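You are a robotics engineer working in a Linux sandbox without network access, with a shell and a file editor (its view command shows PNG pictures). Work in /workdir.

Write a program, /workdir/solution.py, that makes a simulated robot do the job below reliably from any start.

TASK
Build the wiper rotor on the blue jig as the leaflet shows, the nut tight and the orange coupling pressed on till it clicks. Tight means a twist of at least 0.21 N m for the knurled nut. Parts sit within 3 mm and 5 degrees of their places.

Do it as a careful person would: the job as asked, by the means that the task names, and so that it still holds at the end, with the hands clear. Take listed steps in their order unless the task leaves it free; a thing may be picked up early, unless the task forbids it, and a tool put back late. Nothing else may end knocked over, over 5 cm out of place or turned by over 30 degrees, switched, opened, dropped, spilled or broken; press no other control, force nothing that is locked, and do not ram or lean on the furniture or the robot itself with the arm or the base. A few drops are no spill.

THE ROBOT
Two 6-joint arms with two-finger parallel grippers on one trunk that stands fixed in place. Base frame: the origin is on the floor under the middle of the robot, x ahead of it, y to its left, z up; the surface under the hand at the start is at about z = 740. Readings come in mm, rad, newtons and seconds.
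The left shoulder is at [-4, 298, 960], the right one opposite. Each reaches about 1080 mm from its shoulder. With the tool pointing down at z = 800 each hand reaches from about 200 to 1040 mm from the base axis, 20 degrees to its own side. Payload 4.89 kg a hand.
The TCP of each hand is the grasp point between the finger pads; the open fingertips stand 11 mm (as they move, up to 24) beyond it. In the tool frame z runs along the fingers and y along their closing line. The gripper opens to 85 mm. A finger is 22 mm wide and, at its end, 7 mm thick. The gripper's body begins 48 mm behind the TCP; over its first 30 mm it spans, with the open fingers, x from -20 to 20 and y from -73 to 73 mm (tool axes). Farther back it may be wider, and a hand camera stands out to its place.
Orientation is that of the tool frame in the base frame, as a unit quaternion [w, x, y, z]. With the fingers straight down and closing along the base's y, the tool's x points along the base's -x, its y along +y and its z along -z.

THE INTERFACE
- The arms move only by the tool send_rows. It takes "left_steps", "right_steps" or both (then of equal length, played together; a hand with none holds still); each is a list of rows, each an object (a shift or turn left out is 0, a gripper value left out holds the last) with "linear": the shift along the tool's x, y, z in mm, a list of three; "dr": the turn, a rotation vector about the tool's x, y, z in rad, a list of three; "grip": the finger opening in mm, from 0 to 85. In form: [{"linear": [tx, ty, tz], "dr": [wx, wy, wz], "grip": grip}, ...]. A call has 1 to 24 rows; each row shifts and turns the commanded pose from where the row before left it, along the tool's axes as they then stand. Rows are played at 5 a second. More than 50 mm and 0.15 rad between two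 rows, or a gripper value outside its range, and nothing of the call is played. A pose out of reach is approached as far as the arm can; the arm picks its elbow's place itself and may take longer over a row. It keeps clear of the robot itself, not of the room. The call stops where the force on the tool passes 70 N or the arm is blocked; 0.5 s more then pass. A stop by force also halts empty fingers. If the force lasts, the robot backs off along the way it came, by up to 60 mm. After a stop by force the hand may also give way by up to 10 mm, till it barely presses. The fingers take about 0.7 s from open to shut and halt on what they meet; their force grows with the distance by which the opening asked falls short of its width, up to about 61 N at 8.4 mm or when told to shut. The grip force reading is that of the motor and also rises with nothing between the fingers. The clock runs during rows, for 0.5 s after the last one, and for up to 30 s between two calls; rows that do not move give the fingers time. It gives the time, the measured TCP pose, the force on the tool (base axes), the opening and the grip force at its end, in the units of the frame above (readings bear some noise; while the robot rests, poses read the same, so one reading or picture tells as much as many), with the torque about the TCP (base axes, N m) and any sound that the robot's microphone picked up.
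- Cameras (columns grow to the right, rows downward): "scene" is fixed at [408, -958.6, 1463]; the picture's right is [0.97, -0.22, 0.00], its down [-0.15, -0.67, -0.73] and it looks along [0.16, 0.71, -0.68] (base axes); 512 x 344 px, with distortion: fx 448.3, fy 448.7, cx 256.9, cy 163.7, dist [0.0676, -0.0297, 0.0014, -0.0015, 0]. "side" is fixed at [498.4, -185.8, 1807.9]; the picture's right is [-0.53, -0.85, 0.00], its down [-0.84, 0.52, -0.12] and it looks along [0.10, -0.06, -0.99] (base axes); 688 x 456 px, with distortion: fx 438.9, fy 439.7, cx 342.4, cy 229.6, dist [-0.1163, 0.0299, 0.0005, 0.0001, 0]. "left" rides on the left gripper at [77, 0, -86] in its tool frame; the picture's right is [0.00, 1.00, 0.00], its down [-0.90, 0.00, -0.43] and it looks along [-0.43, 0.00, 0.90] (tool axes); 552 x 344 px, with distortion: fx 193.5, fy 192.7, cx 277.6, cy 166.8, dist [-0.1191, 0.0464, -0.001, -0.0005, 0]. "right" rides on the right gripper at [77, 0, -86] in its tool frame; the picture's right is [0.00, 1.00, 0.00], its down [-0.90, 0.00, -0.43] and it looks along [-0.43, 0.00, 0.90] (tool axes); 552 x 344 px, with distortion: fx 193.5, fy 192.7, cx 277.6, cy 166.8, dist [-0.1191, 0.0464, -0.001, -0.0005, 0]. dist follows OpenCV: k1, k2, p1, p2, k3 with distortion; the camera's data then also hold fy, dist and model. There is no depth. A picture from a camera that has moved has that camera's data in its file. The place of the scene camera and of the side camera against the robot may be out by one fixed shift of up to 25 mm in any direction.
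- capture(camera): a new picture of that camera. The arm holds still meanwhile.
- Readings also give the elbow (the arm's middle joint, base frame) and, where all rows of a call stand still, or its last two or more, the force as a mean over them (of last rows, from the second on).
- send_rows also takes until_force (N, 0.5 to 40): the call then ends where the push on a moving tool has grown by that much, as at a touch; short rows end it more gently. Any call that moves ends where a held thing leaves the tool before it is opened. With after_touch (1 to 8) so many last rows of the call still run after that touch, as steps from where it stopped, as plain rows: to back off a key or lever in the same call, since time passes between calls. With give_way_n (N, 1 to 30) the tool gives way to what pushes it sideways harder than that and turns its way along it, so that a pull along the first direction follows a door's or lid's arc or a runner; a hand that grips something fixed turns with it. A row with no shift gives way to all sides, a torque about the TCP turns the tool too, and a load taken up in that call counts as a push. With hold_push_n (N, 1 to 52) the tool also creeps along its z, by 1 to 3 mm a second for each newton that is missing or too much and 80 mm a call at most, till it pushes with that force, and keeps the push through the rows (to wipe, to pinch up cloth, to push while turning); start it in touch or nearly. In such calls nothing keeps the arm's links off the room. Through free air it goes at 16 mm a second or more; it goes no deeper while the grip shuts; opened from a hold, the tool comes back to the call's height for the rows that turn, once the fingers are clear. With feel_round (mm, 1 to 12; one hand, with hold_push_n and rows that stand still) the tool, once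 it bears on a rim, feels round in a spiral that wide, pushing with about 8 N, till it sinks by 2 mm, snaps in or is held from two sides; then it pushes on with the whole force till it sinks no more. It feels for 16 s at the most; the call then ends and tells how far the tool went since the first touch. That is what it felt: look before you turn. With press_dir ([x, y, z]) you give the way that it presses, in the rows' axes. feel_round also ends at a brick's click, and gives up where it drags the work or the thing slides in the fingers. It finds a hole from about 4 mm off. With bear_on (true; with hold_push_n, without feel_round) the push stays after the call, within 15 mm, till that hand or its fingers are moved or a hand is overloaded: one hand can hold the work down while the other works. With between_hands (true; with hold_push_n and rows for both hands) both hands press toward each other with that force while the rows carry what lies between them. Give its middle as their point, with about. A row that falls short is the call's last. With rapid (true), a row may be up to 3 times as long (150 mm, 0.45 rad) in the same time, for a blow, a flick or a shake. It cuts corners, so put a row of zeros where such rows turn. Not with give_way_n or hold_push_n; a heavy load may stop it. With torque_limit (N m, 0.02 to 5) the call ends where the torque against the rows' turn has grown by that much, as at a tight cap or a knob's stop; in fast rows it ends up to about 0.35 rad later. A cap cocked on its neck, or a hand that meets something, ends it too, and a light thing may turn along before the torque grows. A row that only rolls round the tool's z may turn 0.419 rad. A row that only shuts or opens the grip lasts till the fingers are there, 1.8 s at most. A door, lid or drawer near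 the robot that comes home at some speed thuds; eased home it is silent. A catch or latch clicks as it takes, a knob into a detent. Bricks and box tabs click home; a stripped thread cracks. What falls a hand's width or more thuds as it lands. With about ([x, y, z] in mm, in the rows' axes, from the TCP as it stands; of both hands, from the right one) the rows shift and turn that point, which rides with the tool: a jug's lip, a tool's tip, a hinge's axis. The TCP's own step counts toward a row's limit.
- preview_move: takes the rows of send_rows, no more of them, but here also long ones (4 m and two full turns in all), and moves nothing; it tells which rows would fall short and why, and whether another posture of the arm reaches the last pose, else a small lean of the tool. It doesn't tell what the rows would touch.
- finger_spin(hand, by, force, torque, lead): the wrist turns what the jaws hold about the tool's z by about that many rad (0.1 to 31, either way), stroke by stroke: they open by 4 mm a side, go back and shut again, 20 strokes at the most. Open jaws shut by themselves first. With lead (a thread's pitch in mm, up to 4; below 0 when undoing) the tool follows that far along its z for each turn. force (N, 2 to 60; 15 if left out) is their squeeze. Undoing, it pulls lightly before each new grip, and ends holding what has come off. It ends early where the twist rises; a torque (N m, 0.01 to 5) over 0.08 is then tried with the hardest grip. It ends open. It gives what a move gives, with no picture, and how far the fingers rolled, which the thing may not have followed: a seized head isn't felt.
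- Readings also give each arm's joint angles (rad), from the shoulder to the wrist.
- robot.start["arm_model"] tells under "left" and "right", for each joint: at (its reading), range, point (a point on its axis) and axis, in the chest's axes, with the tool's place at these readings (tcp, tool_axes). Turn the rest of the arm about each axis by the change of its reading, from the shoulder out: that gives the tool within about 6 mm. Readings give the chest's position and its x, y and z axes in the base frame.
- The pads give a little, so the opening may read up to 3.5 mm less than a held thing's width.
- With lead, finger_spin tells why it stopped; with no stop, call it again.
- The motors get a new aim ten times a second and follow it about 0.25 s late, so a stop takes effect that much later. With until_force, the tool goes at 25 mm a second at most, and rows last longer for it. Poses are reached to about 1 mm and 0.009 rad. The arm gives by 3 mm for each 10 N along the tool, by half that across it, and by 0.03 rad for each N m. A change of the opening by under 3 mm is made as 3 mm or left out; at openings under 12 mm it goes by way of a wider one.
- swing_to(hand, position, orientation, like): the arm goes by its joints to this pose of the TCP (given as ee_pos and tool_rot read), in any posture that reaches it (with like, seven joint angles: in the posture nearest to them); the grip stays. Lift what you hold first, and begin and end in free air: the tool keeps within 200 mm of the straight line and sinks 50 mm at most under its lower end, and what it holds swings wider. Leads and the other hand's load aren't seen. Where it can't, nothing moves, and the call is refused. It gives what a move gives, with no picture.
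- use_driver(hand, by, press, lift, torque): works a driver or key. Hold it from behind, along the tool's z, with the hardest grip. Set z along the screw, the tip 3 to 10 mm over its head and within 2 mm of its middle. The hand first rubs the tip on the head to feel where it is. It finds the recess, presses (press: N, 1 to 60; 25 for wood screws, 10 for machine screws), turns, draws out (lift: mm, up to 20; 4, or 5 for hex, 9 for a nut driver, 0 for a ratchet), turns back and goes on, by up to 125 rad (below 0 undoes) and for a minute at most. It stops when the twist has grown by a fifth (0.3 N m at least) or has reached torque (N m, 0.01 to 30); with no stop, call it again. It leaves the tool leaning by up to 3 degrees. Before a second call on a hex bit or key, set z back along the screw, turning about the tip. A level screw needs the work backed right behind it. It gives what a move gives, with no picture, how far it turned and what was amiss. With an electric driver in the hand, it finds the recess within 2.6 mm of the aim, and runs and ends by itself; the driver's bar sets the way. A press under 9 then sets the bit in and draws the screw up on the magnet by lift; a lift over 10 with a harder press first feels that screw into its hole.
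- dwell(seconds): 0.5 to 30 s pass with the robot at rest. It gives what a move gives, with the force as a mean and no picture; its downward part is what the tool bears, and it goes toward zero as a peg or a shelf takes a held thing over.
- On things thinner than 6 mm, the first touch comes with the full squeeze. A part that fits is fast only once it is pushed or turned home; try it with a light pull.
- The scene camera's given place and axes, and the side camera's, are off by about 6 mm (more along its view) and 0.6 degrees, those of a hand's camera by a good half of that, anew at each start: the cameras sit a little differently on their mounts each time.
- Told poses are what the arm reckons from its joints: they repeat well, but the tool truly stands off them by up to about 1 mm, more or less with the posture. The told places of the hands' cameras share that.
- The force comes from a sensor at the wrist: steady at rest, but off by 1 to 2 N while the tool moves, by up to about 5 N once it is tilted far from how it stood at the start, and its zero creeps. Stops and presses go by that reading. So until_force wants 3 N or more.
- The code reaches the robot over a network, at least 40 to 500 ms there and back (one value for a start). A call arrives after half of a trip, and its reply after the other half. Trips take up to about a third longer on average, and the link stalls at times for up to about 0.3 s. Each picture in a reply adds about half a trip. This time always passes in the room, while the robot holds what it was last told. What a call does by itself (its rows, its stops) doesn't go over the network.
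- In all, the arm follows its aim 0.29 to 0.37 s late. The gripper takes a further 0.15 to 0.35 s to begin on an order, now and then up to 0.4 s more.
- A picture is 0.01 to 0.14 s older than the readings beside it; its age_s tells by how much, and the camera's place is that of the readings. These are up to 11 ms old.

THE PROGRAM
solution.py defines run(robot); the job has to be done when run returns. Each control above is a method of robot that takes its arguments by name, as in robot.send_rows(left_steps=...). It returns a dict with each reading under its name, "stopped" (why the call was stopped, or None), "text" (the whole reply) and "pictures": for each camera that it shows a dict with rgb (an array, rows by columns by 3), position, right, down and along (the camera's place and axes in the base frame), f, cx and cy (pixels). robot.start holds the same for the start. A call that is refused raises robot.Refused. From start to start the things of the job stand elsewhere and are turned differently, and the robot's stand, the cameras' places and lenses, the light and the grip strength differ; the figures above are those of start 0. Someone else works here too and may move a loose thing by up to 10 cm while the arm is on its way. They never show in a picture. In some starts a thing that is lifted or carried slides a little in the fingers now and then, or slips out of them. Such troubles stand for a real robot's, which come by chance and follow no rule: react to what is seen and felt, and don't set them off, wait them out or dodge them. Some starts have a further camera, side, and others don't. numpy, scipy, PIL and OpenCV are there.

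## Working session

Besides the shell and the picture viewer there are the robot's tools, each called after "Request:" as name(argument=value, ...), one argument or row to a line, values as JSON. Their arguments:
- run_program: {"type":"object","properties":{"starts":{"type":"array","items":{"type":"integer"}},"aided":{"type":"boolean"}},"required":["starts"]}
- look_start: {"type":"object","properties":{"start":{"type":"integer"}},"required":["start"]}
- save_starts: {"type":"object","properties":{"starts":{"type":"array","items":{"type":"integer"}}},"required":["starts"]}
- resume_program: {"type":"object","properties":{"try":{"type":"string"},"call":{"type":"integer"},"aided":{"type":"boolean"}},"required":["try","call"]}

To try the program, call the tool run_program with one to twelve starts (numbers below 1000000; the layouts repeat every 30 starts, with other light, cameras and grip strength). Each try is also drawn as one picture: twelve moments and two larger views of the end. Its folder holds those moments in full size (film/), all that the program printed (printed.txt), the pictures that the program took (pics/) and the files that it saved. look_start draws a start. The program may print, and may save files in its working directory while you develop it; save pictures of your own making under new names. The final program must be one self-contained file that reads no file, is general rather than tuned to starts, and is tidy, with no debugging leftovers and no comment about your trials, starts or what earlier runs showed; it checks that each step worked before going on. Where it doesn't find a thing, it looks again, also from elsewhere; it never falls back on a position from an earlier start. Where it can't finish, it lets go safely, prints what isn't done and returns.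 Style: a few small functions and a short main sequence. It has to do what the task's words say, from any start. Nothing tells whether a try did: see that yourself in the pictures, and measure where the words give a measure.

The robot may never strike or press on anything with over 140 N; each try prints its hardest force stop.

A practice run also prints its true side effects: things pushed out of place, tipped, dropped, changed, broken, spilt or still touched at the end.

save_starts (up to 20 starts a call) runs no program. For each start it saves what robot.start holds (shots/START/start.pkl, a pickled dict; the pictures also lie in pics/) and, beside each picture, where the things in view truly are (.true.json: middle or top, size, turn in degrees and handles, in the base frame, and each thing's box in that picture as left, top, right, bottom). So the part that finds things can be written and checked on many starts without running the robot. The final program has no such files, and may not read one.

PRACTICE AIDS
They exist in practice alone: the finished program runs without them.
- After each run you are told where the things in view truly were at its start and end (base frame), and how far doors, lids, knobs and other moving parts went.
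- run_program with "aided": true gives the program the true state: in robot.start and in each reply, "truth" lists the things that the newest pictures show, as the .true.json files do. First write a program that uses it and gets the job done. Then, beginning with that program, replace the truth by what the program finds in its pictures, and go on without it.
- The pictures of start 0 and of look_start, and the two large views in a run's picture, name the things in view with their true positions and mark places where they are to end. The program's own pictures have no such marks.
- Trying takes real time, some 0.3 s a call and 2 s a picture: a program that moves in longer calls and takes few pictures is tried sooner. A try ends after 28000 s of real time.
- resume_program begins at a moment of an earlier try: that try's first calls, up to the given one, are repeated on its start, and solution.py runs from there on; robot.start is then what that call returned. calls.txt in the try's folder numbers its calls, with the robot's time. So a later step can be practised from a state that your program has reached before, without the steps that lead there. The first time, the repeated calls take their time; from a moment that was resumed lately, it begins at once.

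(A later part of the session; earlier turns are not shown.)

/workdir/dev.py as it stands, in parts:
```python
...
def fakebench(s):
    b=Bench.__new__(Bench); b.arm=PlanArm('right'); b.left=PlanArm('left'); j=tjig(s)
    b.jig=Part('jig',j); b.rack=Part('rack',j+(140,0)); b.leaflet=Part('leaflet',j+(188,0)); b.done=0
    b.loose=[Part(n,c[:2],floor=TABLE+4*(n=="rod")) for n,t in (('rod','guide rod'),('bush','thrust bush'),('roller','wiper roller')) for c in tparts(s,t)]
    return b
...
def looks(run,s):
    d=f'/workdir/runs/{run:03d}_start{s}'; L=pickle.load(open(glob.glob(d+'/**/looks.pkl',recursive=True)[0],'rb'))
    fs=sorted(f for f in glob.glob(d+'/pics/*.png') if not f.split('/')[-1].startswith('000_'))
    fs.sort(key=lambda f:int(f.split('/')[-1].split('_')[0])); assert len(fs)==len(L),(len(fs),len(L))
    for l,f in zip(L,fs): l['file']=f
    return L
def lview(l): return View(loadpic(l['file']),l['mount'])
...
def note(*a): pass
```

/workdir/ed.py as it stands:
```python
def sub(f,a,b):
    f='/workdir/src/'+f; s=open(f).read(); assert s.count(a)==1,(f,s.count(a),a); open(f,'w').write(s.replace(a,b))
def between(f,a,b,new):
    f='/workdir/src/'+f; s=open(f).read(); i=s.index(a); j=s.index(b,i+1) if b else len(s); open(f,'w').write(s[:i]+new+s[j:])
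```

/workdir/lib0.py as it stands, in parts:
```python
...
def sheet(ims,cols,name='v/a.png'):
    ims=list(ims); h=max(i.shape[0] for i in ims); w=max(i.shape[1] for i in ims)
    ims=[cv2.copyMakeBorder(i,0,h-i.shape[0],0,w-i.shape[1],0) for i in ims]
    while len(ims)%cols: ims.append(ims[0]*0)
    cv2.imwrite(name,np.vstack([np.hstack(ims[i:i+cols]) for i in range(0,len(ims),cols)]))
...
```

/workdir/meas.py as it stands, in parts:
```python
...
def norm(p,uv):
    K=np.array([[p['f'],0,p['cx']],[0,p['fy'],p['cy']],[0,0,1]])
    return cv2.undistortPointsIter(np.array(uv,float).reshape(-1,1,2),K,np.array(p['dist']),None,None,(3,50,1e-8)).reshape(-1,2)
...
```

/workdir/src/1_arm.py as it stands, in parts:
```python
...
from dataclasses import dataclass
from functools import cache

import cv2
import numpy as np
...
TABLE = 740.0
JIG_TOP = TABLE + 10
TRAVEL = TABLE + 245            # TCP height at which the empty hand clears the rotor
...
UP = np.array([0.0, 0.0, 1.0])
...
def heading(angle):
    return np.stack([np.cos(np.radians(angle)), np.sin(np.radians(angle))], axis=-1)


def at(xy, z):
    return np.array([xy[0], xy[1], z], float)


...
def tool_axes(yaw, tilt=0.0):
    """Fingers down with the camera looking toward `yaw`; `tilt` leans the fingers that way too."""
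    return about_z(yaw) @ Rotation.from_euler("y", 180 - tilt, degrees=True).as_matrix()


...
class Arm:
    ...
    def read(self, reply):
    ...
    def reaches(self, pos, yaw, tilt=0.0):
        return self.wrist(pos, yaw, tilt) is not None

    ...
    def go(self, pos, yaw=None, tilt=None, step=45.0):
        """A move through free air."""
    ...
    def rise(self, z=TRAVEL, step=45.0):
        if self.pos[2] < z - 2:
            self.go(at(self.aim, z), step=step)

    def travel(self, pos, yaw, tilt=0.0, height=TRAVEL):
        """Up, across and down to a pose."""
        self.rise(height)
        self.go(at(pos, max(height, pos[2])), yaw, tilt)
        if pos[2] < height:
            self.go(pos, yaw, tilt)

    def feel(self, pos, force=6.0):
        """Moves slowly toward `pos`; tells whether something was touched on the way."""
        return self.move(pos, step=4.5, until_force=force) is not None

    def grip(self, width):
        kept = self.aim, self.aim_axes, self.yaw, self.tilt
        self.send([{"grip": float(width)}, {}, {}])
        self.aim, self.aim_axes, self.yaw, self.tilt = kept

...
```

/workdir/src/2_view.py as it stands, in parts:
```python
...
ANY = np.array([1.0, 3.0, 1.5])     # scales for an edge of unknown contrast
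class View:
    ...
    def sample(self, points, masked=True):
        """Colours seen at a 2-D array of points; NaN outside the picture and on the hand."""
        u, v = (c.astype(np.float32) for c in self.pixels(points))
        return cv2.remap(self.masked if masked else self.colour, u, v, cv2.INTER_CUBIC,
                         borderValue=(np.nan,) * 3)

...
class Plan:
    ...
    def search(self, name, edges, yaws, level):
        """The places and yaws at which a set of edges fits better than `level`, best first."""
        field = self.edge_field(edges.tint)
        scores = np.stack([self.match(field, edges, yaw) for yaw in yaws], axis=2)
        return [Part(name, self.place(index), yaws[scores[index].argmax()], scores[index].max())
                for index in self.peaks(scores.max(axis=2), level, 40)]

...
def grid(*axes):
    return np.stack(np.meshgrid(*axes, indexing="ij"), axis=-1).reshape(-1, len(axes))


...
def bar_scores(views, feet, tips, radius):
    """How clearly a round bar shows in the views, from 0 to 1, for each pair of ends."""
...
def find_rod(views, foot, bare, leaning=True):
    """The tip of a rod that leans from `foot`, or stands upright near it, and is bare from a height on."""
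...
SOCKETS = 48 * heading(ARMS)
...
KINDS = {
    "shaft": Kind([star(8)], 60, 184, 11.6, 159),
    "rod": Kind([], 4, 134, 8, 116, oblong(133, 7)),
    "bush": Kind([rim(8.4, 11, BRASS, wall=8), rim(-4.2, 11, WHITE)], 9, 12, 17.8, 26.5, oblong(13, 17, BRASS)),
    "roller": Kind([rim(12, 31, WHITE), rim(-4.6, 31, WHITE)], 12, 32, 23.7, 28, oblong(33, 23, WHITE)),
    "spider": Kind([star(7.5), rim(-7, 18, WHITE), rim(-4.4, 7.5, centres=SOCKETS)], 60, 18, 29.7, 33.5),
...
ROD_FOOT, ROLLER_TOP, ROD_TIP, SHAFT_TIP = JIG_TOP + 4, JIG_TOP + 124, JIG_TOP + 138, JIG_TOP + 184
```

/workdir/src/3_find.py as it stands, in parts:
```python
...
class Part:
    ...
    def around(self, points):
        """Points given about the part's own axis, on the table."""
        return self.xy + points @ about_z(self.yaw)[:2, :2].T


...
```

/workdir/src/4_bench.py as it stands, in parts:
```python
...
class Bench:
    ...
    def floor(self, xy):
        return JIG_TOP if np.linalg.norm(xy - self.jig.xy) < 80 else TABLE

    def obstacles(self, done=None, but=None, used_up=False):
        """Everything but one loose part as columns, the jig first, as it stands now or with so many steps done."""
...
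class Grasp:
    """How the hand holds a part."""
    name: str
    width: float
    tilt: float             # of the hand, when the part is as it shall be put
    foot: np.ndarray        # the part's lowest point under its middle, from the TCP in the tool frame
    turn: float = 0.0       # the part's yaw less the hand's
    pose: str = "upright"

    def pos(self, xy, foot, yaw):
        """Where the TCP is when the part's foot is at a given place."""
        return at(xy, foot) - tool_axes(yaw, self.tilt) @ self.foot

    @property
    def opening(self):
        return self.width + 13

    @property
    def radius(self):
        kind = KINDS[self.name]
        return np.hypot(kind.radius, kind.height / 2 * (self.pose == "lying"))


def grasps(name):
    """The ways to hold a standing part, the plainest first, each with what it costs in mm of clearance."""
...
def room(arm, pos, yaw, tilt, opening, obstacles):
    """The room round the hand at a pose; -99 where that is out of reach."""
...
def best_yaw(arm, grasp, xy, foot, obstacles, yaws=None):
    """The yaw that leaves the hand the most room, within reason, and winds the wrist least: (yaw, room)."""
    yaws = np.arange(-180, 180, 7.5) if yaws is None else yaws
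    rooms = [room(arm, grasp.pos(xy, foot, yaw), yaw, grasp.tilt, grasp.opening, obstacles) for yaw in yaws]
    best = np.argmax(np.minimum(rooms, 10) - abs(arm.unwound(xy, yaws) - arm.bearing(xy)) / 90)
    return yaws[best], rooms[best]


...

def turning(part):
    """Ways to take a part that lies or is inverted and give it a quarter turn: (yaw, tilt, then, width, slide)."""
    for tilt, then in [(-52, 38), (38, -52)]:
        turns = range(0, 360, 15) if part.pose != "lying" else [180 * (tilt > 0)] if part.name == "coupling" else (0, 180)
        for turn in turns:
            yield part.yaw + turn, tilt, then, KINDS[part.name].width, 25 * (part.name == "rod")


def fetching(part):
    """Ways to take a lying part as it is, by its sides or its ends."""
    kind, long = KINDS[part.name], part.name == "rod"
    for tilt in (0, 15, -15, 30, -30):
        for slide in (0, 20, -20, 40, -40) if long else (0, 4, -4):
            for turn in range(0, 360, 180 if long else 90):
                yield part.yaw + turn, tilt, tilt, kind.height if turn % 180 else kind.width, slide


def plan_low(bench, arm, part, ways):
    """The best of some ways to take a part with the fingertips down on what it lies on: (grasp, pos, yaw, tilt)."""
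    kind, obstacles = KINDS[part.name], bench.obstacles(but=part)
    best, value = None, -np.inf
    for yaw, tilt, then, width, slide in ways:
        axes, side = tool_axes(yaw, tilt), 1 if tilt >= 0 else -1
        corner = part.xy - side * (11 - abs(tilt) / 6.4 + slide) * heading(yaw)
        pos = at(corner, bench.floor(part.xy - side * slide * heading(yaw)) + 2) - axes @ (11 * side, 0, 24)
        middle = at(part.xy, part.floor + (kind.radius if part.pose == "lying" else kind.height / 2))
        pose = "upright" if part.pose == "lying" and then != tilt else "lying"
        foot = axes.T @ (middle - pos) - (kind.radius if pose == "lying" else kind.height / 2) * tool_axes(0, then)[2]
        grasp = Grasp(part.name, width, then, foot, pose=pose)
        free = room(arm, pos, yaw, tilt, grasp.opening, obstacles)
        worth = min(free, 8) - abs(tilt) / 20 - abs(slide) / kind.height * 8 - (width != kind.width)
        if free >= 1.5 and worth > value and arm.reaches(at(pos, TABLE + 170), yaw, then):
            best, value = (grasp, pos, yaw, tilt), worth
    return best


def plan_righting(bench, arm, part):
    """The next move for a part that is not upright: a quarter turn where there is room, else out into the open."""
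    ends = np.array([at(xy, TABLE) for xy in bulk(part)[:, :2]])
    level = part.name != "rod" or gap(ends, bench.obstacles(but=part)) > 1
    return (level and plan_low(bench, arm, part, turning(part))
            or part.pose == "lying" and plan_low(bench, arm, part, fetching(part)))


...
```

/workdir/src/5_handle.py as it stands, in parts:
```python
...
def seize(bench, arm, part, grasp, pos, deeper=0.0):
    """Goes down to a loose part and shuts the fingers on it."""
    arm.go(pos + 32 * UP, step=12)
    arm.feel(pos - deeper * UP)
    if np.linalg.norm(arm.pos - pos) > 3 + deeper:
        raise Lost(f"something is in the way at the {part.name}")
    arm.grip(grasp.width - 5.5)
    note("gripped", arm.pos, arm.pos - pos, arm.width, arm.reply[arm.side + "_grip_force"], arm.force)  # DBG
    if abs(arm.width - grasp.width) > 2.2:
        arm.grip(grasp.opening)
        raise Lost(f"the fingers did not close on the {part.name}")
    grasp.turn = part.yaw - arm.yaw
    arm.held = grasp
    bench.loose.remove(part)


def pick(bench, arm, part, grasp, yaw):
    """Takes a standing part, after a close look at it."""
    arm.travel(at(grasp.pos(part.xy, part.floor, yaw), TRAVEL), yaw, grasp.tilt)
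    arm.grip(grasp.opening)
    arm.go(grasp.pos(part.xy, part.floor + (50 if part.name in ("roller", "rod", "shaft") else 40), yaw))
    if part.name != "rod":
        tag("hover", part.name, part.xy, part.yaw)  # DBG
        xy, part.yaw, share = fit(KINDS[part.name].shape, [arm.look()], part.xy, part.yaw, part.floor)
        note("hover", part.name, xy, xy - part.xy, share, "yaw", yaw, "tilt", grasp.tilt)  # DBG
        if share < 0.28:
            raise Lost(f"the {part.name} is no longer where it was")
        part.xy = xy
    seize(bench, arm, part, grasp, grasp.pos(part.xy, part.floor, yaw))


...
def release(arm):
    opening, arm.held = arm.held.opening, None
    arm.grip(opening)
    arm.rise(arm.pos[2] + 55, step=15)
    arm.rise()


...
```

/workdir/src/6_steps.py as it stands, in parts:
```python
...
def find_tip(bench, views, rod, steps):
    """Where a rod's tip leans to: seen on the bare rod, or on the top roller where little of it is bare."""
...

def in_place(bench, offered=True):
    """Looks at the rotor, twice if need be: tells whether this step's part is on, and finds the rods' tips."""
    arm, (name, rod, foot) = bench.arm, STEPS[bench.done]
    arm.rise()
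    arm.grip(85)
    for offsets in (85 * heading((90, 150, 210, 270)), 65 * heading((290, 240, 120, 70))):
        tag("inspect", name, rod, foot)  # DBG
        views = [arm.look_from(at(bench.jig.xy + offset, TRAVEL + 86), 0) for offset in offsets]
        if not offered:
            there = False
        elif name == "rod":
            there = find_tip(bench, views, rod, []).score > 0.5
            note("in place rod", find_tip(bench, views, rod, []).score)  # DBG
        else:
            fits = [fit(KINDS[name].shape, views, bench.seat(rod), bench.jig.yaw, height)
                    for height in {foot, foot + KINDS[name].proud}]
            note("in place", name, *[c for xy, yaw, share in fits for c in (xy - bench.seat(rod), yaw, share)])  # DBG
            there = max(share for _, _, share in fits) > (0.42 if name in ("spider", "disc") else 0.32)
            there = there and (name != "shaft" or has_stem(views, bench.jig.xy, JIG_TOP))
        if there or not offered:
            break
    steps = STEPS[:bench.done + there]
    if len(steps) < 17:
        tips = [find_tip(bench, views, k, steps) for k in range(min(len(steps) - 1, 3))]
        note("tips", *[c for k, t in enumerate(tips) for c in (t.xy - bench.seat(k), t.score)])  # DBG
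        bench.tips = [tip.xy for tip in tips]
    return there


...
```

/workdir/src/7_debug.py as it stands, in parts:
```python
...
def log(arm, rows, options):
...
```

Request:
run_program(
  starts=[11,4,16],
  aided=true,
)

```text
start 11: the program ran to its end; ended at 663 s after 455 calls; force stops 0; side effects: none; picture: runs/020_start11/film.png
truly, at the start (base frame, mm): rotor shaft middle [405.0, 12.0, 832.0], turned 66.0 degrees; guide rod middle [715.0, -255.0, 811.0], turned -90.0 degrees; thrust bush middle [702.0, -178.0, 746.0], turned -41.0 degrees; wiper roller middle [360.0, -311.0, 756.0], turned -67.0 degrees; wiper roller middle [615.0, -525.0, 756.0], turned 138.0 degrees; wiper roller middle [358.0, -408.0, 756.0], turned 66.0 degrees; guide rod middle [715.0, -300.0, 811.0], turned -90.0 degrees; thrust bush middle [504.0, -518.0, 746.0], turned 11.0 degrees; wiper roller middle [445.0, -263.0, 756.0], turned 23.0 degrees; wiper roller middle [446.0, -536.0, 756.0], turned 167.0 degrees; wiper roller middle [499.0, -577.0, 756.0], turned 154.0 degrees; guide rod middle [715.0, -345.0, 811.0], turned -90.0 degrees; thrust bush middle [629.0, -442.0, 746.0], turned 144.0 degrees; wiper roller middle [579.0, -646.0, 756.0], turned -22.0 degrees; wiper roller middle [572.0, -395.0, 756.0], turned -48.0 degrees; wiper roller middle [719.0, -464.0, 756.0], turned 119.0 degrees
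truly, at the end (base frame, mm): rotor shaft middle [569.0, -289.0, 842.0], turned 30.0 degrees; guide rod middle [515.0, -267.0, 757.0], turned -89.0 degrees; thrust bush middle [551.0, -257.0, 772.0], turned -14.0 degrees; wiper roller middle [360.0, -311.0, 756.0], turned -67.0 degrees; wiper roller middle [615.0, -525.0, 756.0], turned 138.0 degrees; wiper roller middle [358.0, -408.0, 756.0], turned 66.0 degrees; guide rod middle [624.0, -299.0, 821.0], turned -44.0 degrees; thrust bush middle [551.0, -341.0, 772.0], turned -46.0 degrees; wiper roller middle [596.0, -259.0, 762.0], turned 36.0 degrees; wiper roller middle [446.0, -536.0, 756.0], turned 167.0 degrees; wiper roller middle [499.0, -577.0, 756.0], turned 154.0 degrees; guide rod middle [551.0, -341.0, 821.0], turned -60.0 degrees; thrust bush middle [623.0, -299.0, 772.0], turned 152.0 degrees; wiper roller middle [579.0, -646.0, 756.0], turned -22.0 degrees; wiper roller middle [624.0, -299.0, 794.0], turned -171.0 degrees; wiper roller middle [719.0, -464.0, 756.0], turned 119.0 degrees
It seems that the rod was let fall for practice; looking again.
It seems that the bush was let fall for practice; looking again.
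The roller is not in its place; looking again.
Stopped: neither hand can get at the roller.  Not done: roller, roller, roller, roller, roller, roller, roller, roller, spider, disc, nut, coupling

start 4: the program ran to its end; ended at 1579 s after 946 calls; force stops 0; side effects: none; picture: runs/020_start4/film.png
truly, at the start (base frame, mm): rotor shaft middle [533.0, -40.0, 832.0], turned -103.0 degrees; guide rod middle [815.0, -155.0, 811.0], turned -90.0 degrees; thrust bush middle [658.0, -330.0, 746.0], turned -34.0 degrees; wiper roller middle [444.0, -313.0, 756.0], turned -101.0 degrees; wiper roller middle [557.0, -462.0, 756.0], turned -88.0 degrees; wiper roller middle [817.0, -376.0, 756.0], turned -49.0 degrees; guide rod middle [815.0, -200.0, 811.0], turned -90.0 degrees; thrust bush middle [705.0, -373.0, 746.0], turned 31.0 degrees; wiper roller middle [428.0, -461.0, 756.0], turned 143.0 degrees; wiper roller middle [572.0, -291.0, 756.0], turned 64.0 degrees; wiper roller middle [444.0, -565.0, 756.0], turned 121.0 degrees; guide rod middle [815.0, -245.0, 811.0], turned -90.0 degrees; thrust bush middle [495.0, -345.0, 746.0], turned 111.0 degrees; wiper roller middle [749.0, -314.0, 756.0], turned -39.0 degrees; wiper roller middle [587.0, -588.0, 756.0], turned 4.0 degrees; wiper roller middle [642.0, -396.0, 756.0], turned -149.0 degrees
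truly, at the end (base frame, mm): rotor shaft middle [687.0, -200.0, 842.0], turned -89.0 degrees; thrust bush middle [723.0, -198.0, 772.0], turned 5.0 degrees; wiper roller middle [650.0, -159.0, 826.0], turned 0.0 degrees; wiper roller middle [653.0, -242.0, 826.0], turned -163.0 degrees; wiper roller middle [723.0, -199.0, 826.0], turned -22.0 degrees; guide rod middle [723.0, -199.0, 821.0], turned -127.0 degrees; thrust bush middle [651.0, -159.0, 772.0], turned 45.0 degrees; wiper roller middle [723.0, -199.0, 858.0], turned 85.0 degrees; wiper roller middle [650.0, -159.0, 794.0], turned 174.0 degrees; wiper roller middle [652.0, -242.0, 858.0], turned -177.0 degrees; guide rod middle [652.0, -242.0, 821.0], turned -68.0 degrees; thrust bush middle [652.0, -242.0, 772.0], turned 16.0 degrees; wiper roller middle [724.0, -198.0, 794.0], turned -25.0 degrees; wiper roller middle [650.0, -159.0, 858.0], turned 15.0 degrees; wiper roller middle [653.0, -242.0, 794.0], turned 97.0 degrees; top spider middle [669.0, -210.0, 885.0], turned 151.0 degrees
It seems that the rod was let fall for practice; looking again.
It seems that the bush was let fall for practice; looking again.
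It seems that the roller was let fall for practice; looking again.
It seems that the roller was let fall for practice; looking again.
It seems that the nut was let fall for practice; looking again.
It seems that the coupling was let fall for practice; looking again.
The rotor is built, the nut is tight and the coupling has clicked.

start 16: the program ran to its end; ended at 1515 s after 902 calls; force stops 0; side effects: none; picture: runs/020_start16/film.png
truly, at the start (base frame, mm): rotor shaft middle [656.0, -1.0, 832.0], turned 110.0 degrees; guide rod middle [865.0, -155.0, 811.0], turned -90.0 degrees; thrust bush middle [643.0, -381.0, 746.0], turned 155.0 degrees; wiper roller middle [725.0, -530.0, 756.0], turned 115.0 degrees; wiper roller middle [469.0, -423.0, 756.0], turned -176.0 degrees; wiper roller middle [855.0, -522.0, 756.0], turned -109.0 degrees; guide rod middle [865.0, -200.0, 811.0], turned -90.0 degrees; thrust bush middle [600.0, -141.0, 746.0], turned -30.0 degrees; wiper roller middle [564.0, -244.0, 756.0], turned 170.0 degrees; wiper roller middle [703.0, -304.0, 756.0], turned 160.0 degrees; wiper roller middle [745.0, -474.0, 756.0], turned -106.0 degrees; guide rod middle [865.0, -245.0, 811.0], turned -90.0 degrees; thrust bush middle [844.0, -349.0, 746.0], turned -177.0 degrees; wiper roller middle [660.0, -449.0, 756.0], turned -12.0 degrees; wiper roller middle [612.0, -469.0, 756.0], turned -48.0 degrees; wiper roller middle [714.0, -355.0, 756.0], turned -28.0 degrees
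truly, at the end (base frame, mm): rotor shaft middle [719.0, -210.0, 842.0], turned 150.0 degrees; guide rod middle [701.0, -159.0, 821.0], turned -131.0 degrees; thrust bush middle [702.0, -241.0, 772.0], turned 64.0 degrees; wiper roller middle [702.0, -242.0, 858.0], turned 158.0 degrees; wiper roller middle [700.0, -158.0, 858.0], turned 137.0 degrees; wiper roller middle [772.0, -198.0, 858.0], turned -87.0 degrees; guide rod middle [773.0, -198.0, 821.0], turned -126.0 degrees; thrust bush middle [702.0, -158.0, 772.0], turned 45.0 degrees; wiper roller middle [701.0, -159.0, 794.0], turned -89.0 degrees; wiper roller middle [774.0, -198.0, 794.0], turned 122.0 degrees; wiper roller middle [700.0, -158.0, 826.0], turned 7.0 degrees; guide rod middle [702.0, -241.0, 821.0], turned -65.0 degrees; thrust bush middle [773.0, -199.0, 772.0], turned -128.0 degrees; wiper roller middle [773.0, -198.0, 826.0], turned 67.0 degrees; wiper roller middle [702.0, -241.0, 826.0], turned -122.0 degrees; wiper roller middle [702.0, -241.0, 794.0], turned -93.0 degrees
It seems that the rod was let fall for practice; looking again.
It seems that the rod slipped out of the fingers; looking again.
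It seems that the bush was let fall for practice; looking again.
It seems that the bush is no longer where it was; looking again.
It seems that the roller was let fall for practice; looking again.
It seems that the roller was let fall for practice; looking again.
It seems that the coupling was let fall for practice; looking again.
The rotor is built, the nut is tight and the coupling has clicked.
```

```bash
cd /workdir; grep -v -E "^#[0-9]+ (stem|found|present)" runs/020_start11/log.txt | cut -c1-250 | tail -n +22
```

```text
#125 tips [0.2, 0.2] 0.64 [13.4, 8.2] 0.56
#125 STEP 3 rod 2 191.4
#131 gripped [715.6, -343.6, 860.0] [0.13, 0.23, 0.0] 8.0 32.7 [-0.1, 0.4, 1.2]
#139     right [551.5, -341.3, 870.1] F [0.0, 0.4, 1.2] w 8.0 [] stopped in row 9 (right hand): TOUCH
#139 lowered [551.55, -341.53, 754.1] aim [551.08, -341.31] 752.0
#151 in place rod 0.69
#151 tips [0.4, 2.0] 0.66 [8.4, -9.4] 0.45 [-4.0, -8.8] 0.69
#151 STEP 4 bush 0 229.3
#155 hover bush [629.28, -441.86] [-0.27, -0.23] 0.92 yaw -15.0 tilt 0
#158 gripped [629.8, -442.1, 766.3] [0.52, -0.24, -0.2] 17.6 22.1 [-0.4, 0.4, 1.0]
#166 lowered [623.7, -297.98, 871.1] aim [623.4, -297.61] 871.0
#167 lowered [622.4, -299.48, 856.1] aim [623.0, -299.61] 856.0
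#168 lowered [622.77, -299.91, 818.2] aim [623.0, -299.61] 818.5
#180 in place bush [0.33, 0.21] 0.1 0.5
#180 tips [1.0, 1.4] 0.64 [6.0, 2.0] 0.44 [-4.0, -9.6] 0.65
#180 STEP 5 bush 1 270.9
#184 hover bush [701.51, -178.24] [0.47, -0.96] 0.97 yaw -30.0 tilt 0
#187 gripped [701.4, -177.9, 766.6] [-0.11, 0.34, 0.1] 17.6 22.1 [-0.5, 0.6, 0.4]
#191     right [564.7, -251.4, 943.9] F [0.1, 1.3, 0.5] w 25.6 ['heard: thud'] 
#191 TORTURE bush [564.7, -251.4, 943.9]
#191 LOST the bush was let fall for practice
#202 in place bush [-0.14, 0.32] 0.1 0.18
#210 in place bush [0.88, -0.02] 0.1 0.17
#210 tips [0.6, 0.2] 0.62 [15.0, 4.0] 0.5 [-4.4, -9.2] 0.71
#238 examined [682.09, -562.49] 850.0 coupling [ 682.8 -563. ] yaw 237.1 sc 0.33 coupling [ 682.2 -562.6] yaw 0.0 sc 0.74 coupling [ 682.2 -562.6] yaw 0.0 sc 0.75
#242 hover bush [624.61, -42.69] [0.58, -0.49] 0.89 yaw 52.5 tilt 0
#245 gripped [624.1, -42.8, 766.7] [-0.51, -0.11, 0.2] 18.0 21.6 [-0.3, 0.6, 0.9]
#253 lowered [566.55, -253.82, 870.7] aim [565.93, -254.17] 871.0
#254 lowered [550.7, -257.7, 855.9] aim [550.93, -258.17] 856.0
#255 lowered [551.4, -257.7, 818.1] aim [550.93, -258.17] 818.5
#267 in place bush [0.11, 0.14] 0.1 0.58
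#267 tips [0.0, 1.4] 0.65 [-12.0, 3.0] 0.51 [-4.2, -9.6] 0.68
#267 STEP 6 bush 2 397.4
#271 hover bush [504.53, -517.73] [-0.29, -0.19] 0.86 yaw -30.0 tilt 0
#274 gripped [504.7, -518.0, 765.9] [0.17, -0.27, -0.6] 17.6 22.3 [-0.4, 0.6, 0.8]
#282 lowered [545.96, -350.86, 870.6] aim [546.88, -350.91] 871.0
#283 lowered [551.16, -341.36, 856.2] aim [551.08, -341.31] 856.0
#284 lowered [551.92, -341.79, 817.7] aim [551.08, -341.31] 818.5
#296 in place bush [0.29, -0.66] 0.1 0.54
#296 tips [0.4, 1.6] 0.64 [-8.4, -2.8] 0.52 [0.2, 0.4] 0.68
#296 STEP 7 roller 0 441.8
#300 hover roller [572.51, -394.16] [0.51, 1.04] 0.88 yaw 82.5 tilt 0
#303 gripped [572.5, -393.9, 768.2] [-0.01, 0.26, 0.2] 23.6 22.5 [0.3, 1.0, 0.5]
#311 lowered [623.15, -297.29, 871.5] aim [623.4, -298.01] 871.0
#312 lowered [623.6, -299.7, 855.6] aim [623.0, -299.61] 856.0
#313 lowered [623.5, -299.7, 817.1] aim [623.0, -299.61] 817.0
#325 in place roller [0.77, 0.69] 0.1 0.53
#325 tips [2.2, 1.8] 0.63 [-3.4, -2.8] 0.51 [1.0, -0.4] 0.69
#325 STEP 8 roller 1 487.3
#329 hover roller [436.63, -254.0] [1.13, 0.2] 0.97 yaw 7.5 tilt 0
#331     right [436.0, -254.4, 769.8] F [0.2, 1.0, 0.1] w 37.2 [] stopped in row 8 (right hand): TOUCH
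#332 gripped [437.1, -253.9, 770.1] [0.47, 0.1, 2.1] 23.2 22.0 [-0.2, 0.7, 0.4]
#340 lowered [548.37, -260.82, 871.1] aim [547.53, -260.97] 871.0
#341 lowered [550.97, -257.44, 855.7] aim [550.93, -258.17] 856.0
#342 lowered [550.86, -258.07, 817.4] aim [550.93, -258.17] 817.0
#354 in place roller [0.69, 0.85] 0.1 0.17
#362 in place roller [-0.01, 1.32] 0.1 0.19
#362 tips [2.2, 1.8] 0.62 [15.2, 6.8] 0.57 [0.6, 0.0] 0.72
#372 in place roller [0.5, 0.59] 0.1 0.16
#380 in place roller [0.05, 1.23] 0.1 0.21
#380 tips [2.4, 1.6] 0.63 [12.0, 0.8] 0.56 [0.6, 0.6] 0.72
#408 examined [681.84, -562.36] 850.0 coupling [ 682.2 -562.1] yaw 5.3 sc 0.38 coupling [ 682.4 -562.5] yaw 0.0 sc 0.74 coupling [ 682.5 -562.5] yaw 0.0 sc 0.74
#436 examined [682.1, -562.66] 850.0 coupling [ 682.3 -562.5] yaw 1.1 sc 0.40 coupling [ 682.3 -562.6] yaw 0.0 sc 0.72 coupling [ 682.3 -562.6] yaw 0.0 sc 0.72
#436 hints roller [ 596.  -255.7] yaw 120.0 sc 0.68 roller [ 666.5 -308.2] yaw 90.0 sc 0.55
#449 examined [596.0, -255.7] 915.0 roller [ 594.8 -258.8] yaw 126.5 sc 0.50 roller [ 593.9 -254.6] yaw 0.0 sc 0.08 roller [ 593.9 -254.6] yaw 0.0 sc 0.07
#449 STOPPED neither hand can get at the roller
```

View /workdir/runs/020_start11/film.png

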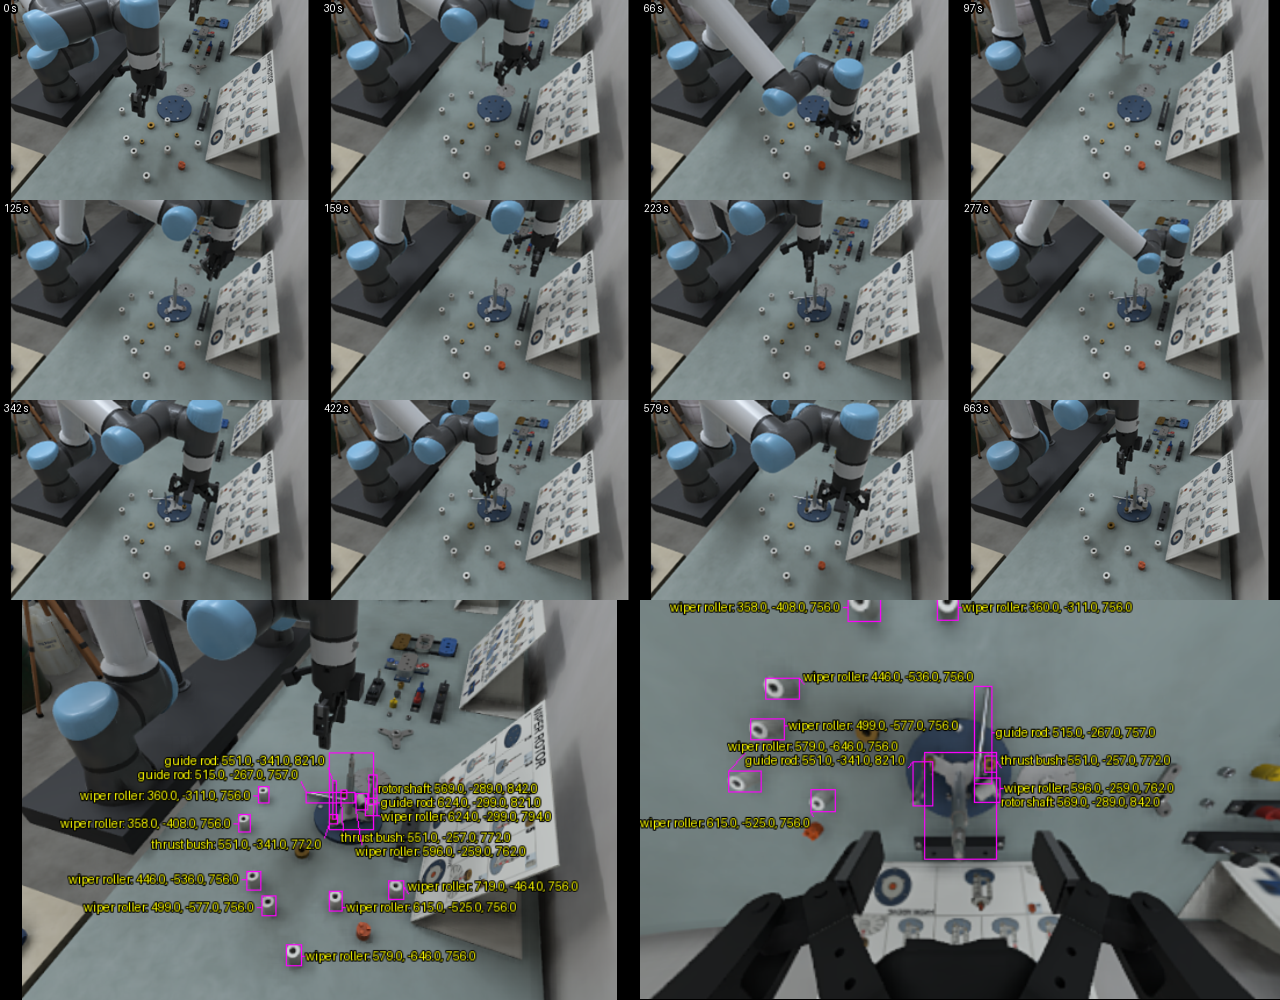

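```bash
cd /workdir && ls runs | tr '\n' ' ' && cat > t32.py <<'E'
from dev import *
import re,os
def bar_parts(views, feet, tips, radius):
    axis = np.linspace(feet, tips, 24, axis=1); out=[]
    for view in views:
        side = np.cross(view.eye - axis, (tips - feet)[:, None]); side /= np.linalg.norm(side, axis=2, keepdims=True)
        gap = 0.7 * np.linalg.norm(view.eye - axis.mean(axis=(0, 1))) / view.picture["f"]; o=[]
        for sign in (-1, 1):
            step = view.sample(axis + sign * (radius + gap) * side) - view.sample(axis + sign * (radius - gap) * side)
            step = np.linalg.norm(step.reshape(len(axis), 4, 6, 3).mean(axis=2) * ANY, axis=2)
            o.append(step / (step + 0.12))
        out.append(o)
    return np.array(out)  # view, side, cand, seg
rows=[]
for d in sorted(glob.glob('runs/0[12][0-9]_start*')):
    run,s=int(d[5:8]),int(d.split('start')[1])
    if run<19 or not os.path.exists(d+'/looks.pkl'): continue
    L=looks(run,s); m=re.search(r'jig \[ *([-\d.]+) +([-\d.]+) *\]',open(d+'/log.txt').read()); j=np.array([float(m.group(1)),float(m.group(2))])
    I=[l for l in L if l['tag'] and l['tag'][0]=='inspect' and l['tag'][1] in('rod','shaft') and abs(l['pos'][2]-TRAVEL)<3 and l['width']>80]
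    for g in range(0,len(I)-3,4):
        G=I[g:g+4]; V=[lview(l) for l in G]
        for k in range(3):
            seat=j+SOCKETS[k]; pos=any(t['name']=='guide rod' and t['tilt']<10 and np.linalg.norm(seat-t['centre'][:2])<10 for l in G for t in l['truth'])
            foot=at(seat,ROD_FOOT); r=find_rod(V,foot,JIG_TOP+19); sh=(r.xy-seat)[None]
            def ends(sh): return [foot+np.column_stack([sh*h/134,np.full(len(sh),h)]) for h in (15,130)]
            P=bar_parts(V,*ends(sh),4)[:,:,0]
            allS=bar_scores(V,*ends(grid(*[np.linspace(-14,14,15)]*2)),4)
            rows.append((pos,r.score,np.nanmean(P.min(1)),np.nanmedian(P.min(1)),np.nanmin(np.nanmean(P,axis=(1,2))),r.score-np.median(allS),np.nanpercentile(P,25),np.nanmean(P[:,:,2:]),np.nanmean(P.min(1)[:,2:]),run,s,k))
R=np.array(rows,float); print(len(R),R[:,0].sum())
for c,n in enumerate(['mean','mean min side','median min side','worst view','prominence','q25','upper half','upper min'],1):
    print('%-16s pos'%n,np.sort(R[R[:,0]==1,c])[:5],' neg',np.sort(R[R[:,0]==0,c])[::-1][:5])
E
python3 t32.py 2>&1 | grep -v Warn
```

```text
003_start11 004_start11 005_start11 006_start11 007_start11 008_start11 009_start11 010_start11 011_start11 012_start11 013_start9 014_start0 014_start1 014_start11 014_start6 015_start11 016_start0 016_start1 016_start13 016_start26 016_start6 016_start9 017_start11 017_start13 017_start9 018_start13 019_start0 019_start1 019_start13 019_start26 019_start6 019_start9 020_start11 020_start16 020_start4 162 47.0
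mean             pos [0.58 0.59 0.59 0.6  0.6 ]  neg [0.56 0.49 0.48 0.47 0.47]
mean min side    pos [0.51 0.51 0.51 0.52 0.52]  neg [0.5  0.41 0.4  0.39 0.39]
median min side  pos [0.49 0.5  0.51 0.52 0.53]  neg [0.49 0.43 0.41 0.39 0.39]
worst view       pos [0.46 0.51 0.51 0.52 0.53]  neg [0.44 0.4  0.4  0.4  0.39]
prominence       pos [0.1  0.11 0.13 0.13 0.14]  neg [0.17 0.13 0.13 0.13 0.12]
q25              pos [0.42 0.47 0.48 0.49 0.51]  neg [0.39 0.39 0.38 0.37 0.37]
upper half       pos [0.61 0.61 0.61 0.62 0.62]  neg [0.56 0.55 0.52 0.51 0.51]
upper min        pos [0.5  0.53 0.53 0.54 0.54]  neg [0.44 0.43 0.43 0.43 0.42]
```

```bash
cd /workdir && for s in 4 16; do echo == $s; grep -E "TORTURE|LOST|hints|examined|pick low|put down|captive|TEXT|top height|straighten|STOPPED" runs/020_start$s/log.txt | cut -c1-215 | grep -v -E "examined.*coupling.*sc 0.[678].*sc 0.[678]"; done
```

```text
== 4
#103 TORTURE rod [651.2, -160.0, 908.3]
#103 LOST the rod was let fall for practice
#177 TORTURE bush [704.7, -373.9, 838.2]
#177 LOST the bush was let fall for practice
#344 TORTURE roller [648.5, -290.5, 944.4]
#344 LOST the roller was let fall for practice
#408 hints roller [ 609.  -451.1] yaw 80.0 sc 0.89 roller [ 766.5 -197.6] yaw 90.0 sc 0.61
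#421 examined [609.04, -451.14] 850.0 roller [ 609.9 -450.9] yaw 76.5 sc 0.67 roller [ 608.5 -453.9] yaw 0.0 sc 0.06 roller [ 608.5 -453.9] yaw 0.0 sc 0.06
#421 pick low roller [ 609.9 -450.9] yaw 76.5 sc 0.67 [612.46, -440.08, 767.68] 256.51 38 -52 23.7
#429 put down roller upright [625.04, -421.14] -15.0 14.6
#449 examined [625.04, -421.14] 850.0 roller [ 623.6 -425.8] yaw 53.4 sc 0.22 roller [ 625.6 -421.7] yaw 0.0 sc 0.77 roller [ 625.6 -421.7] yaw 0.0 sc 0.77
#576 TORTURE roller [670.2, -246.3, 987.7]
#576 LOST the roller was let fall for practice
#640 hints roller [ 439.5 -490.1] yaw 50.0 sc 0.84 roller [ 766.5 -200.6] yaw 90.0 sc 0.64
#653 examined [439.54, -490.14] 850.0 roller [ 443.6 -487. ] yaw 47.5 sc 0.61 roller [ 447.1 -485. ] yaw 0.0 sc 0.06 roller [ 442.1 -490.2] yaw 0.0 sc 0.05
#653 pick low roller [ 443.6 -487. ] yaw 47.5 sc 0.61 [436.1, -495.21, 767.68] 47.54 38 -52 23.7
#660 put down roller upright [465.04, -481.14] -30.0 22.36
#680 examined [465.04, -481.14] 850.0 roller [ 462.5 -476.4] yaw 108.0 sc 0.15 roller [ 464.3 -481.1] yaw 0.0 sc 0.81 roller [ 464.3 -481.1] yaw 0.0 sc 0.82
#833 TORTURE nut [674.4, -201.1, 978.1]
#833 LOST the nut was let fall for practice
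#853 top height -0.3
#862 TORTURE coupling [825.0, -436.0, 842.1]
#862 LOST the coupling was let fall for practice
#932 top height 8.0
#939 top height -2.0
== 16
#51 put down disc upright [655.34, 160.89] 37.5 18.61
#68 put down spider upright [535.34, 60.89] 37.5 56.15
#138 TORTURE rod [701.0, -157.7, 908.7]
#138 LOST the rod was let fall for practice
#166 LOST the rod slipped out of the fingers
#215 TORTURE bush [622.6, -143.2, 821.4]
#215 LOST the bush was let fall for practice
#289 LOST the bush is no longer where it was
#421 TORTURE roller [700.6, -233.6, 941.0]
#421 LOST the roller was let fall for practice
#557 TORTURE roller [642.0, -225.5, 837.5]
#557 LOST the roller was let fall for practice
#621 hints roller [ 570.8 -275.1] yaw 20.0 sc 0.85 roller [ 816.8 -198.6] yaw 90.0 sc 0.61 roller [ 791.3 -134.1] yaw 130.0 sc 0.48
#634 examined [570.84, -275.11] 915.0 roller [ 575.3 -273.7] yaw 17.6 sc 0.62 roller [ 578.6 -273.7] yaw 0.0 sc 0.06 roller [ 570.5 -276.5] yaw 0.0 sc 0.07
#634 pick low roller [ 575.3 -273.7] yaw 17.6 sc 0.62 [564.64, -277.04, 767.68] 17.6 38 -52 23.7
#641 put down roller upright [555.34, -279.11] -7.5 24.66
#661 examined [555.34, -279.11] 850.0 roller [ 554.9 -278. ] yaw 0.0 sc 0.73
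#808 top height 0.9
#819 TORTURE coupling [803.4, -308.7, 987.2]
#819 LOST the coupling was let fall for practice
#888 top height 9.1
#895 top height -0.6
```

```bash
cd /workdir && cat > t33.py <<'E'
from dev import *
import sys,time
rng=np.random.default_rng(0); ims=[]; t0=time.time()
for s,name,done in [(11,'roller',9),(9,'roller',9),(0,'roller',13),(6,'roller',9),(9,'bush',5),(6,'bush',5)]:
    b=fakebench(s); b.done=done; b.loose=[]; ob=b.obstacles(); im=np.full((400,400,3),255,np.uint8)
    P=lambda xy:tuple(int(c) for c in (200-(xy-b.jig.xy)[::-1]*1.0))
    for x,y,r,t in ob: cv2.circle(im,P(np.array([x,y])),int(r),(200,200,200),1)
    n={'jig':[0,0],'off':[0,0]}
    for i in range(400):
        xy=b.jig.xy+(rng.uniform(25,78) if i%2 else rng.uniform(90,190))*heading(rng.uniform(0,360)); p=Part(name,xy,rng.uniform(0,180),floor=b.floor(xy),pose='lying')
        k=KINDS[name]; pts=np.array([at(q,p.floor) for q in p.around(grid(np.linspace(-1,1,5)*k.height/2,np.linspace(-1,1,5)*k.radius*.95))])
        if gap(pts+0.5*UP,ob)<0.1: continue
        w=plan_righting(b,b.arm,p) or plan_righting(b,b.left,p); key='jig' if i%2 else 'off'; n[key][0]+=bool(w); n[key][1]+=1
        a,c=p.around(np.array([(-5,0),(5,0)])); cv2.line(im,P(a),P(c),(0,0,255) if not w else (0,160,0) if w[0].pose=='upright' else (255,120,0),2)
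    print(s,name,done,n,round(time.time()-t0)); ims.append(im)
sheet(ims,3)
E
python3 t33.py
```

```text
11 roller 9 {'jig': [34, 40], 'off': [162, 165]} 8
9 roller 9 {'jig': [28, 39], 'off': [135, 139]} 16
0 roller 13 {'jig': [34, 49], 'off': [158, 160]} 28
6 roller 9 {'jig': [19, 48], 'off': [127, 140]} 38
9 bush 5 {'jig': [64, 98], 'off': [163, 178]} 53
6 bush 5 {'jig': [27, 90], 'off': [150, 178]} 64
```

View /workdir/v/a.png

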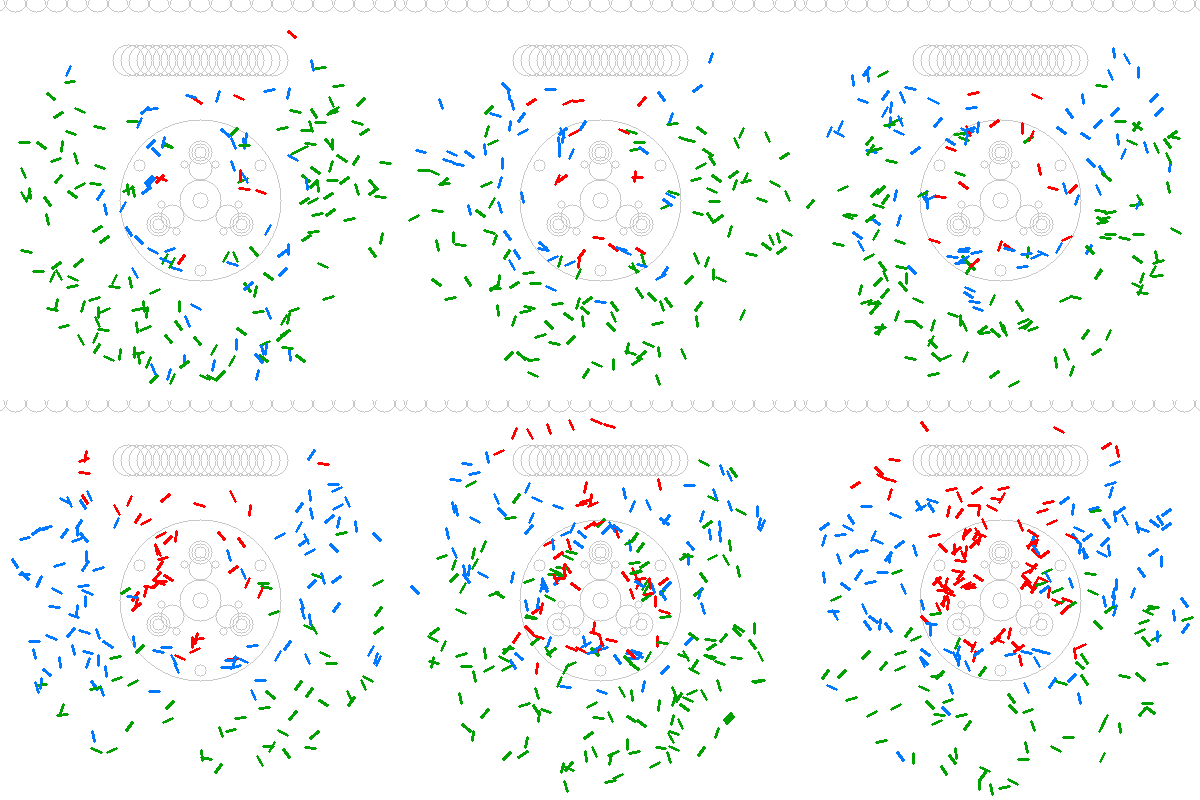

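```bash
cd /workdir && python3 - <<'E'
from ed import *
between('4_bench.py','def turning(','def plan_righting(','''def turning(part):
    """Ways to take a part that lies or is inverted and give it a quarter turn, for plan_low."""
    for tilt, then in [(-52, 38), (38, -52)]:
        turns = range(0, 360, 15) if part.pose != "lying" else [180 * (tilt > 0)] if part.name == "coupling" else (0, 180)
        for turn in turns:
            yield turn, 0, tilt, then, 25 * (part.name == "rod"), 13


def fetching(part):
    """Ways to take a lying part as it is, by its sides or its ends, for plan_low."""
    long = part.name == "rod"
    for turn, tilt, slide, (skew, spare) in product(
            range(0, 360, 180 if long else 90), (0, 15, -15, 30, -30, 45, -45),
            (0, 20, -20, 40, -40, 55, -55) if long else (0, 4, -4, 8, -8), [(0, 13), (0, 6), (20, 13), (-20, 13)]):
        yield turn, skew, tilt, tilt, slide, spare


def plan_low(bench, arm, part, ways):
    """The best of some ways to take a part with the fingertips down on what it lies on: (grasp, pos, yaw, tilt)."""
    kind, obstacles = KINDS[part.name], bench.obstacles(but=part)
    best, value = None, -np.inf
    for turn, skew, tilt, then, slide, spare in ways:
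        yaw, side = part.yaw + turn + skew, 1 if tilt >= 0 else -1
        width = kind.height if part.pose == "lying" and turn % 180 else kind.width
        cost = abs(tilt) / 20 + abs(slide) / kind.height * 8 + (width != kind.width) + abs(skew) / 5 + (13 - spare) / 2
        if 8 - cost <= value:
            continue
        axes, place = tool_axes(yaw, tilt), part.xy - side * slide * heading(part.yaw + turn)
        pos = at(place - side * (11 - abs(tilt) / 6.4) * heading(yaw), bench.floor(place) + 2) - axes @ (11 * side, 0, 24)
        free = room(arm, pos, yaw, tilt, width + spare, obstacles)
        if free >= 1.5 and min(free, 8) - cost > value and arm.reaches(at(pos, TABLE + 170), yaw, then):
            pose = "upright" if part.pose == "lying" and then != tilt else "lying"
            before, after = (kind.radius if p == "lying" else kind.height / 2 for p in (part.pose, pose))
            foot = axes.T @ (at(part.xy, part.floor + before) - pos) * (1, 0, 1) - after * tool_axes(0, then)[2]
            best, value = (Grasp(part.name, width, then, foot, -turn, pose, spare), pos, yaw, tilt), min(free, 8) - cost
    return best


''')
sub('1_arm.py','from functools import cache\n','from functools import cache\nfrom itertools import product\n')
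sub('4_bench.py','''    pose: str = "upright"

    def pos(''','''    pose: str = "upright"
    spare: float = 13.0     # by how much the fingers open wider than the part

    def pos(''')
sub('4_bench.py','return self.width + 13','return self.width + self.spare')
sub('5_handle.py','''    if abs(arm.width - grasp.width) > 2.2:''','''    if not -2.2 < arm.width - grasp.width < (2.2 if grasp.pose == "upright" else 9):''')
sub('5_handle.py','''    grasp.turn = part.yaw - arm.yaw
    arm.held = grasp''','''    arm.held = grasp''')
sub('5_handle.py','''        part.xy = xy
    seize(''','''        part.xy = xy
    grasp.turn = part.yaw - yaw
    seize(''')
sub('5_handle.py','''    opening, arm.held = arm.held.opening, None
    arm.grip(opening)''','''    opening, arm.held = arm.held.width + 13, None
    arm.grip(opening)''')
sub('6_steps.py','''def in_place(bench, offered=True):''','''def rod_stands(bench, rod, tip):
    """Makes sure of a rod that was seen in its socket by shutting the fingers on it."""
    arm, (grasp, _), foot = bench.arm, next(grasps("rod")), ROD_FOOT + 10
    xy = tip.xy + 0.1 * (bench.seat(rod) - tip.xy)
    yaw, free = best_yaw(arm, grasp, xy, foot, bench.around(rod))
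    note("in place rod", tip, tip.xy - bench.seat(rod), free)  # DBG
    if tip.score < 0.5 or free < 0:
        return False
    arm.travel(at(xy, TRAVEL), yaw)
    arm.grip(grasp.opening)
    arm.go(grasp.pos(xy, foot + 40, yaw))
    arm.feel(grasp.pos(xy, foot, yaw))
    arm.grip(grasp.width - 4)
    there = abs(arm.width - grasp.width) < 2
    note("pinch", arm.width)  # DBG
    if there:
        arm.go(grasp.pos(bench.seat(rod), foot, yaw))
        tip.xy = bench.seat(rod)
    arm.grip(grasp.opening)
    arm.rise(step=20)
    return there


def in_place(bench, offered=True):''')
sub('6_steps.py','''            there = find_tip(bench, views, rod, []).score > 0.5
            note("in place rod", find_tip(bench, views, rod, []).score)  # DBG
''','''            there = find_tip(bench, views, rod, []).score > 0.5
''')
E
python3 t33.py
```

```text
11 roller 9 {'jig': [39, 40], 'off': [165, 165]} 30
9 roller 9 {'jig': [37, 39], 'off': [139, 139]} 59
0 roller 13 {'jig': [48, 49], 'off': [160, 160]} 90
6 roller 9 {'jig': [35, 48], 'off': [135, 140]} 117
9 bush 5 {'jig': [95, 98], 'off': [177, 178]} 167
6 bush 5 {'jig': [65, 90], 'off': [162, 178]} 215
```

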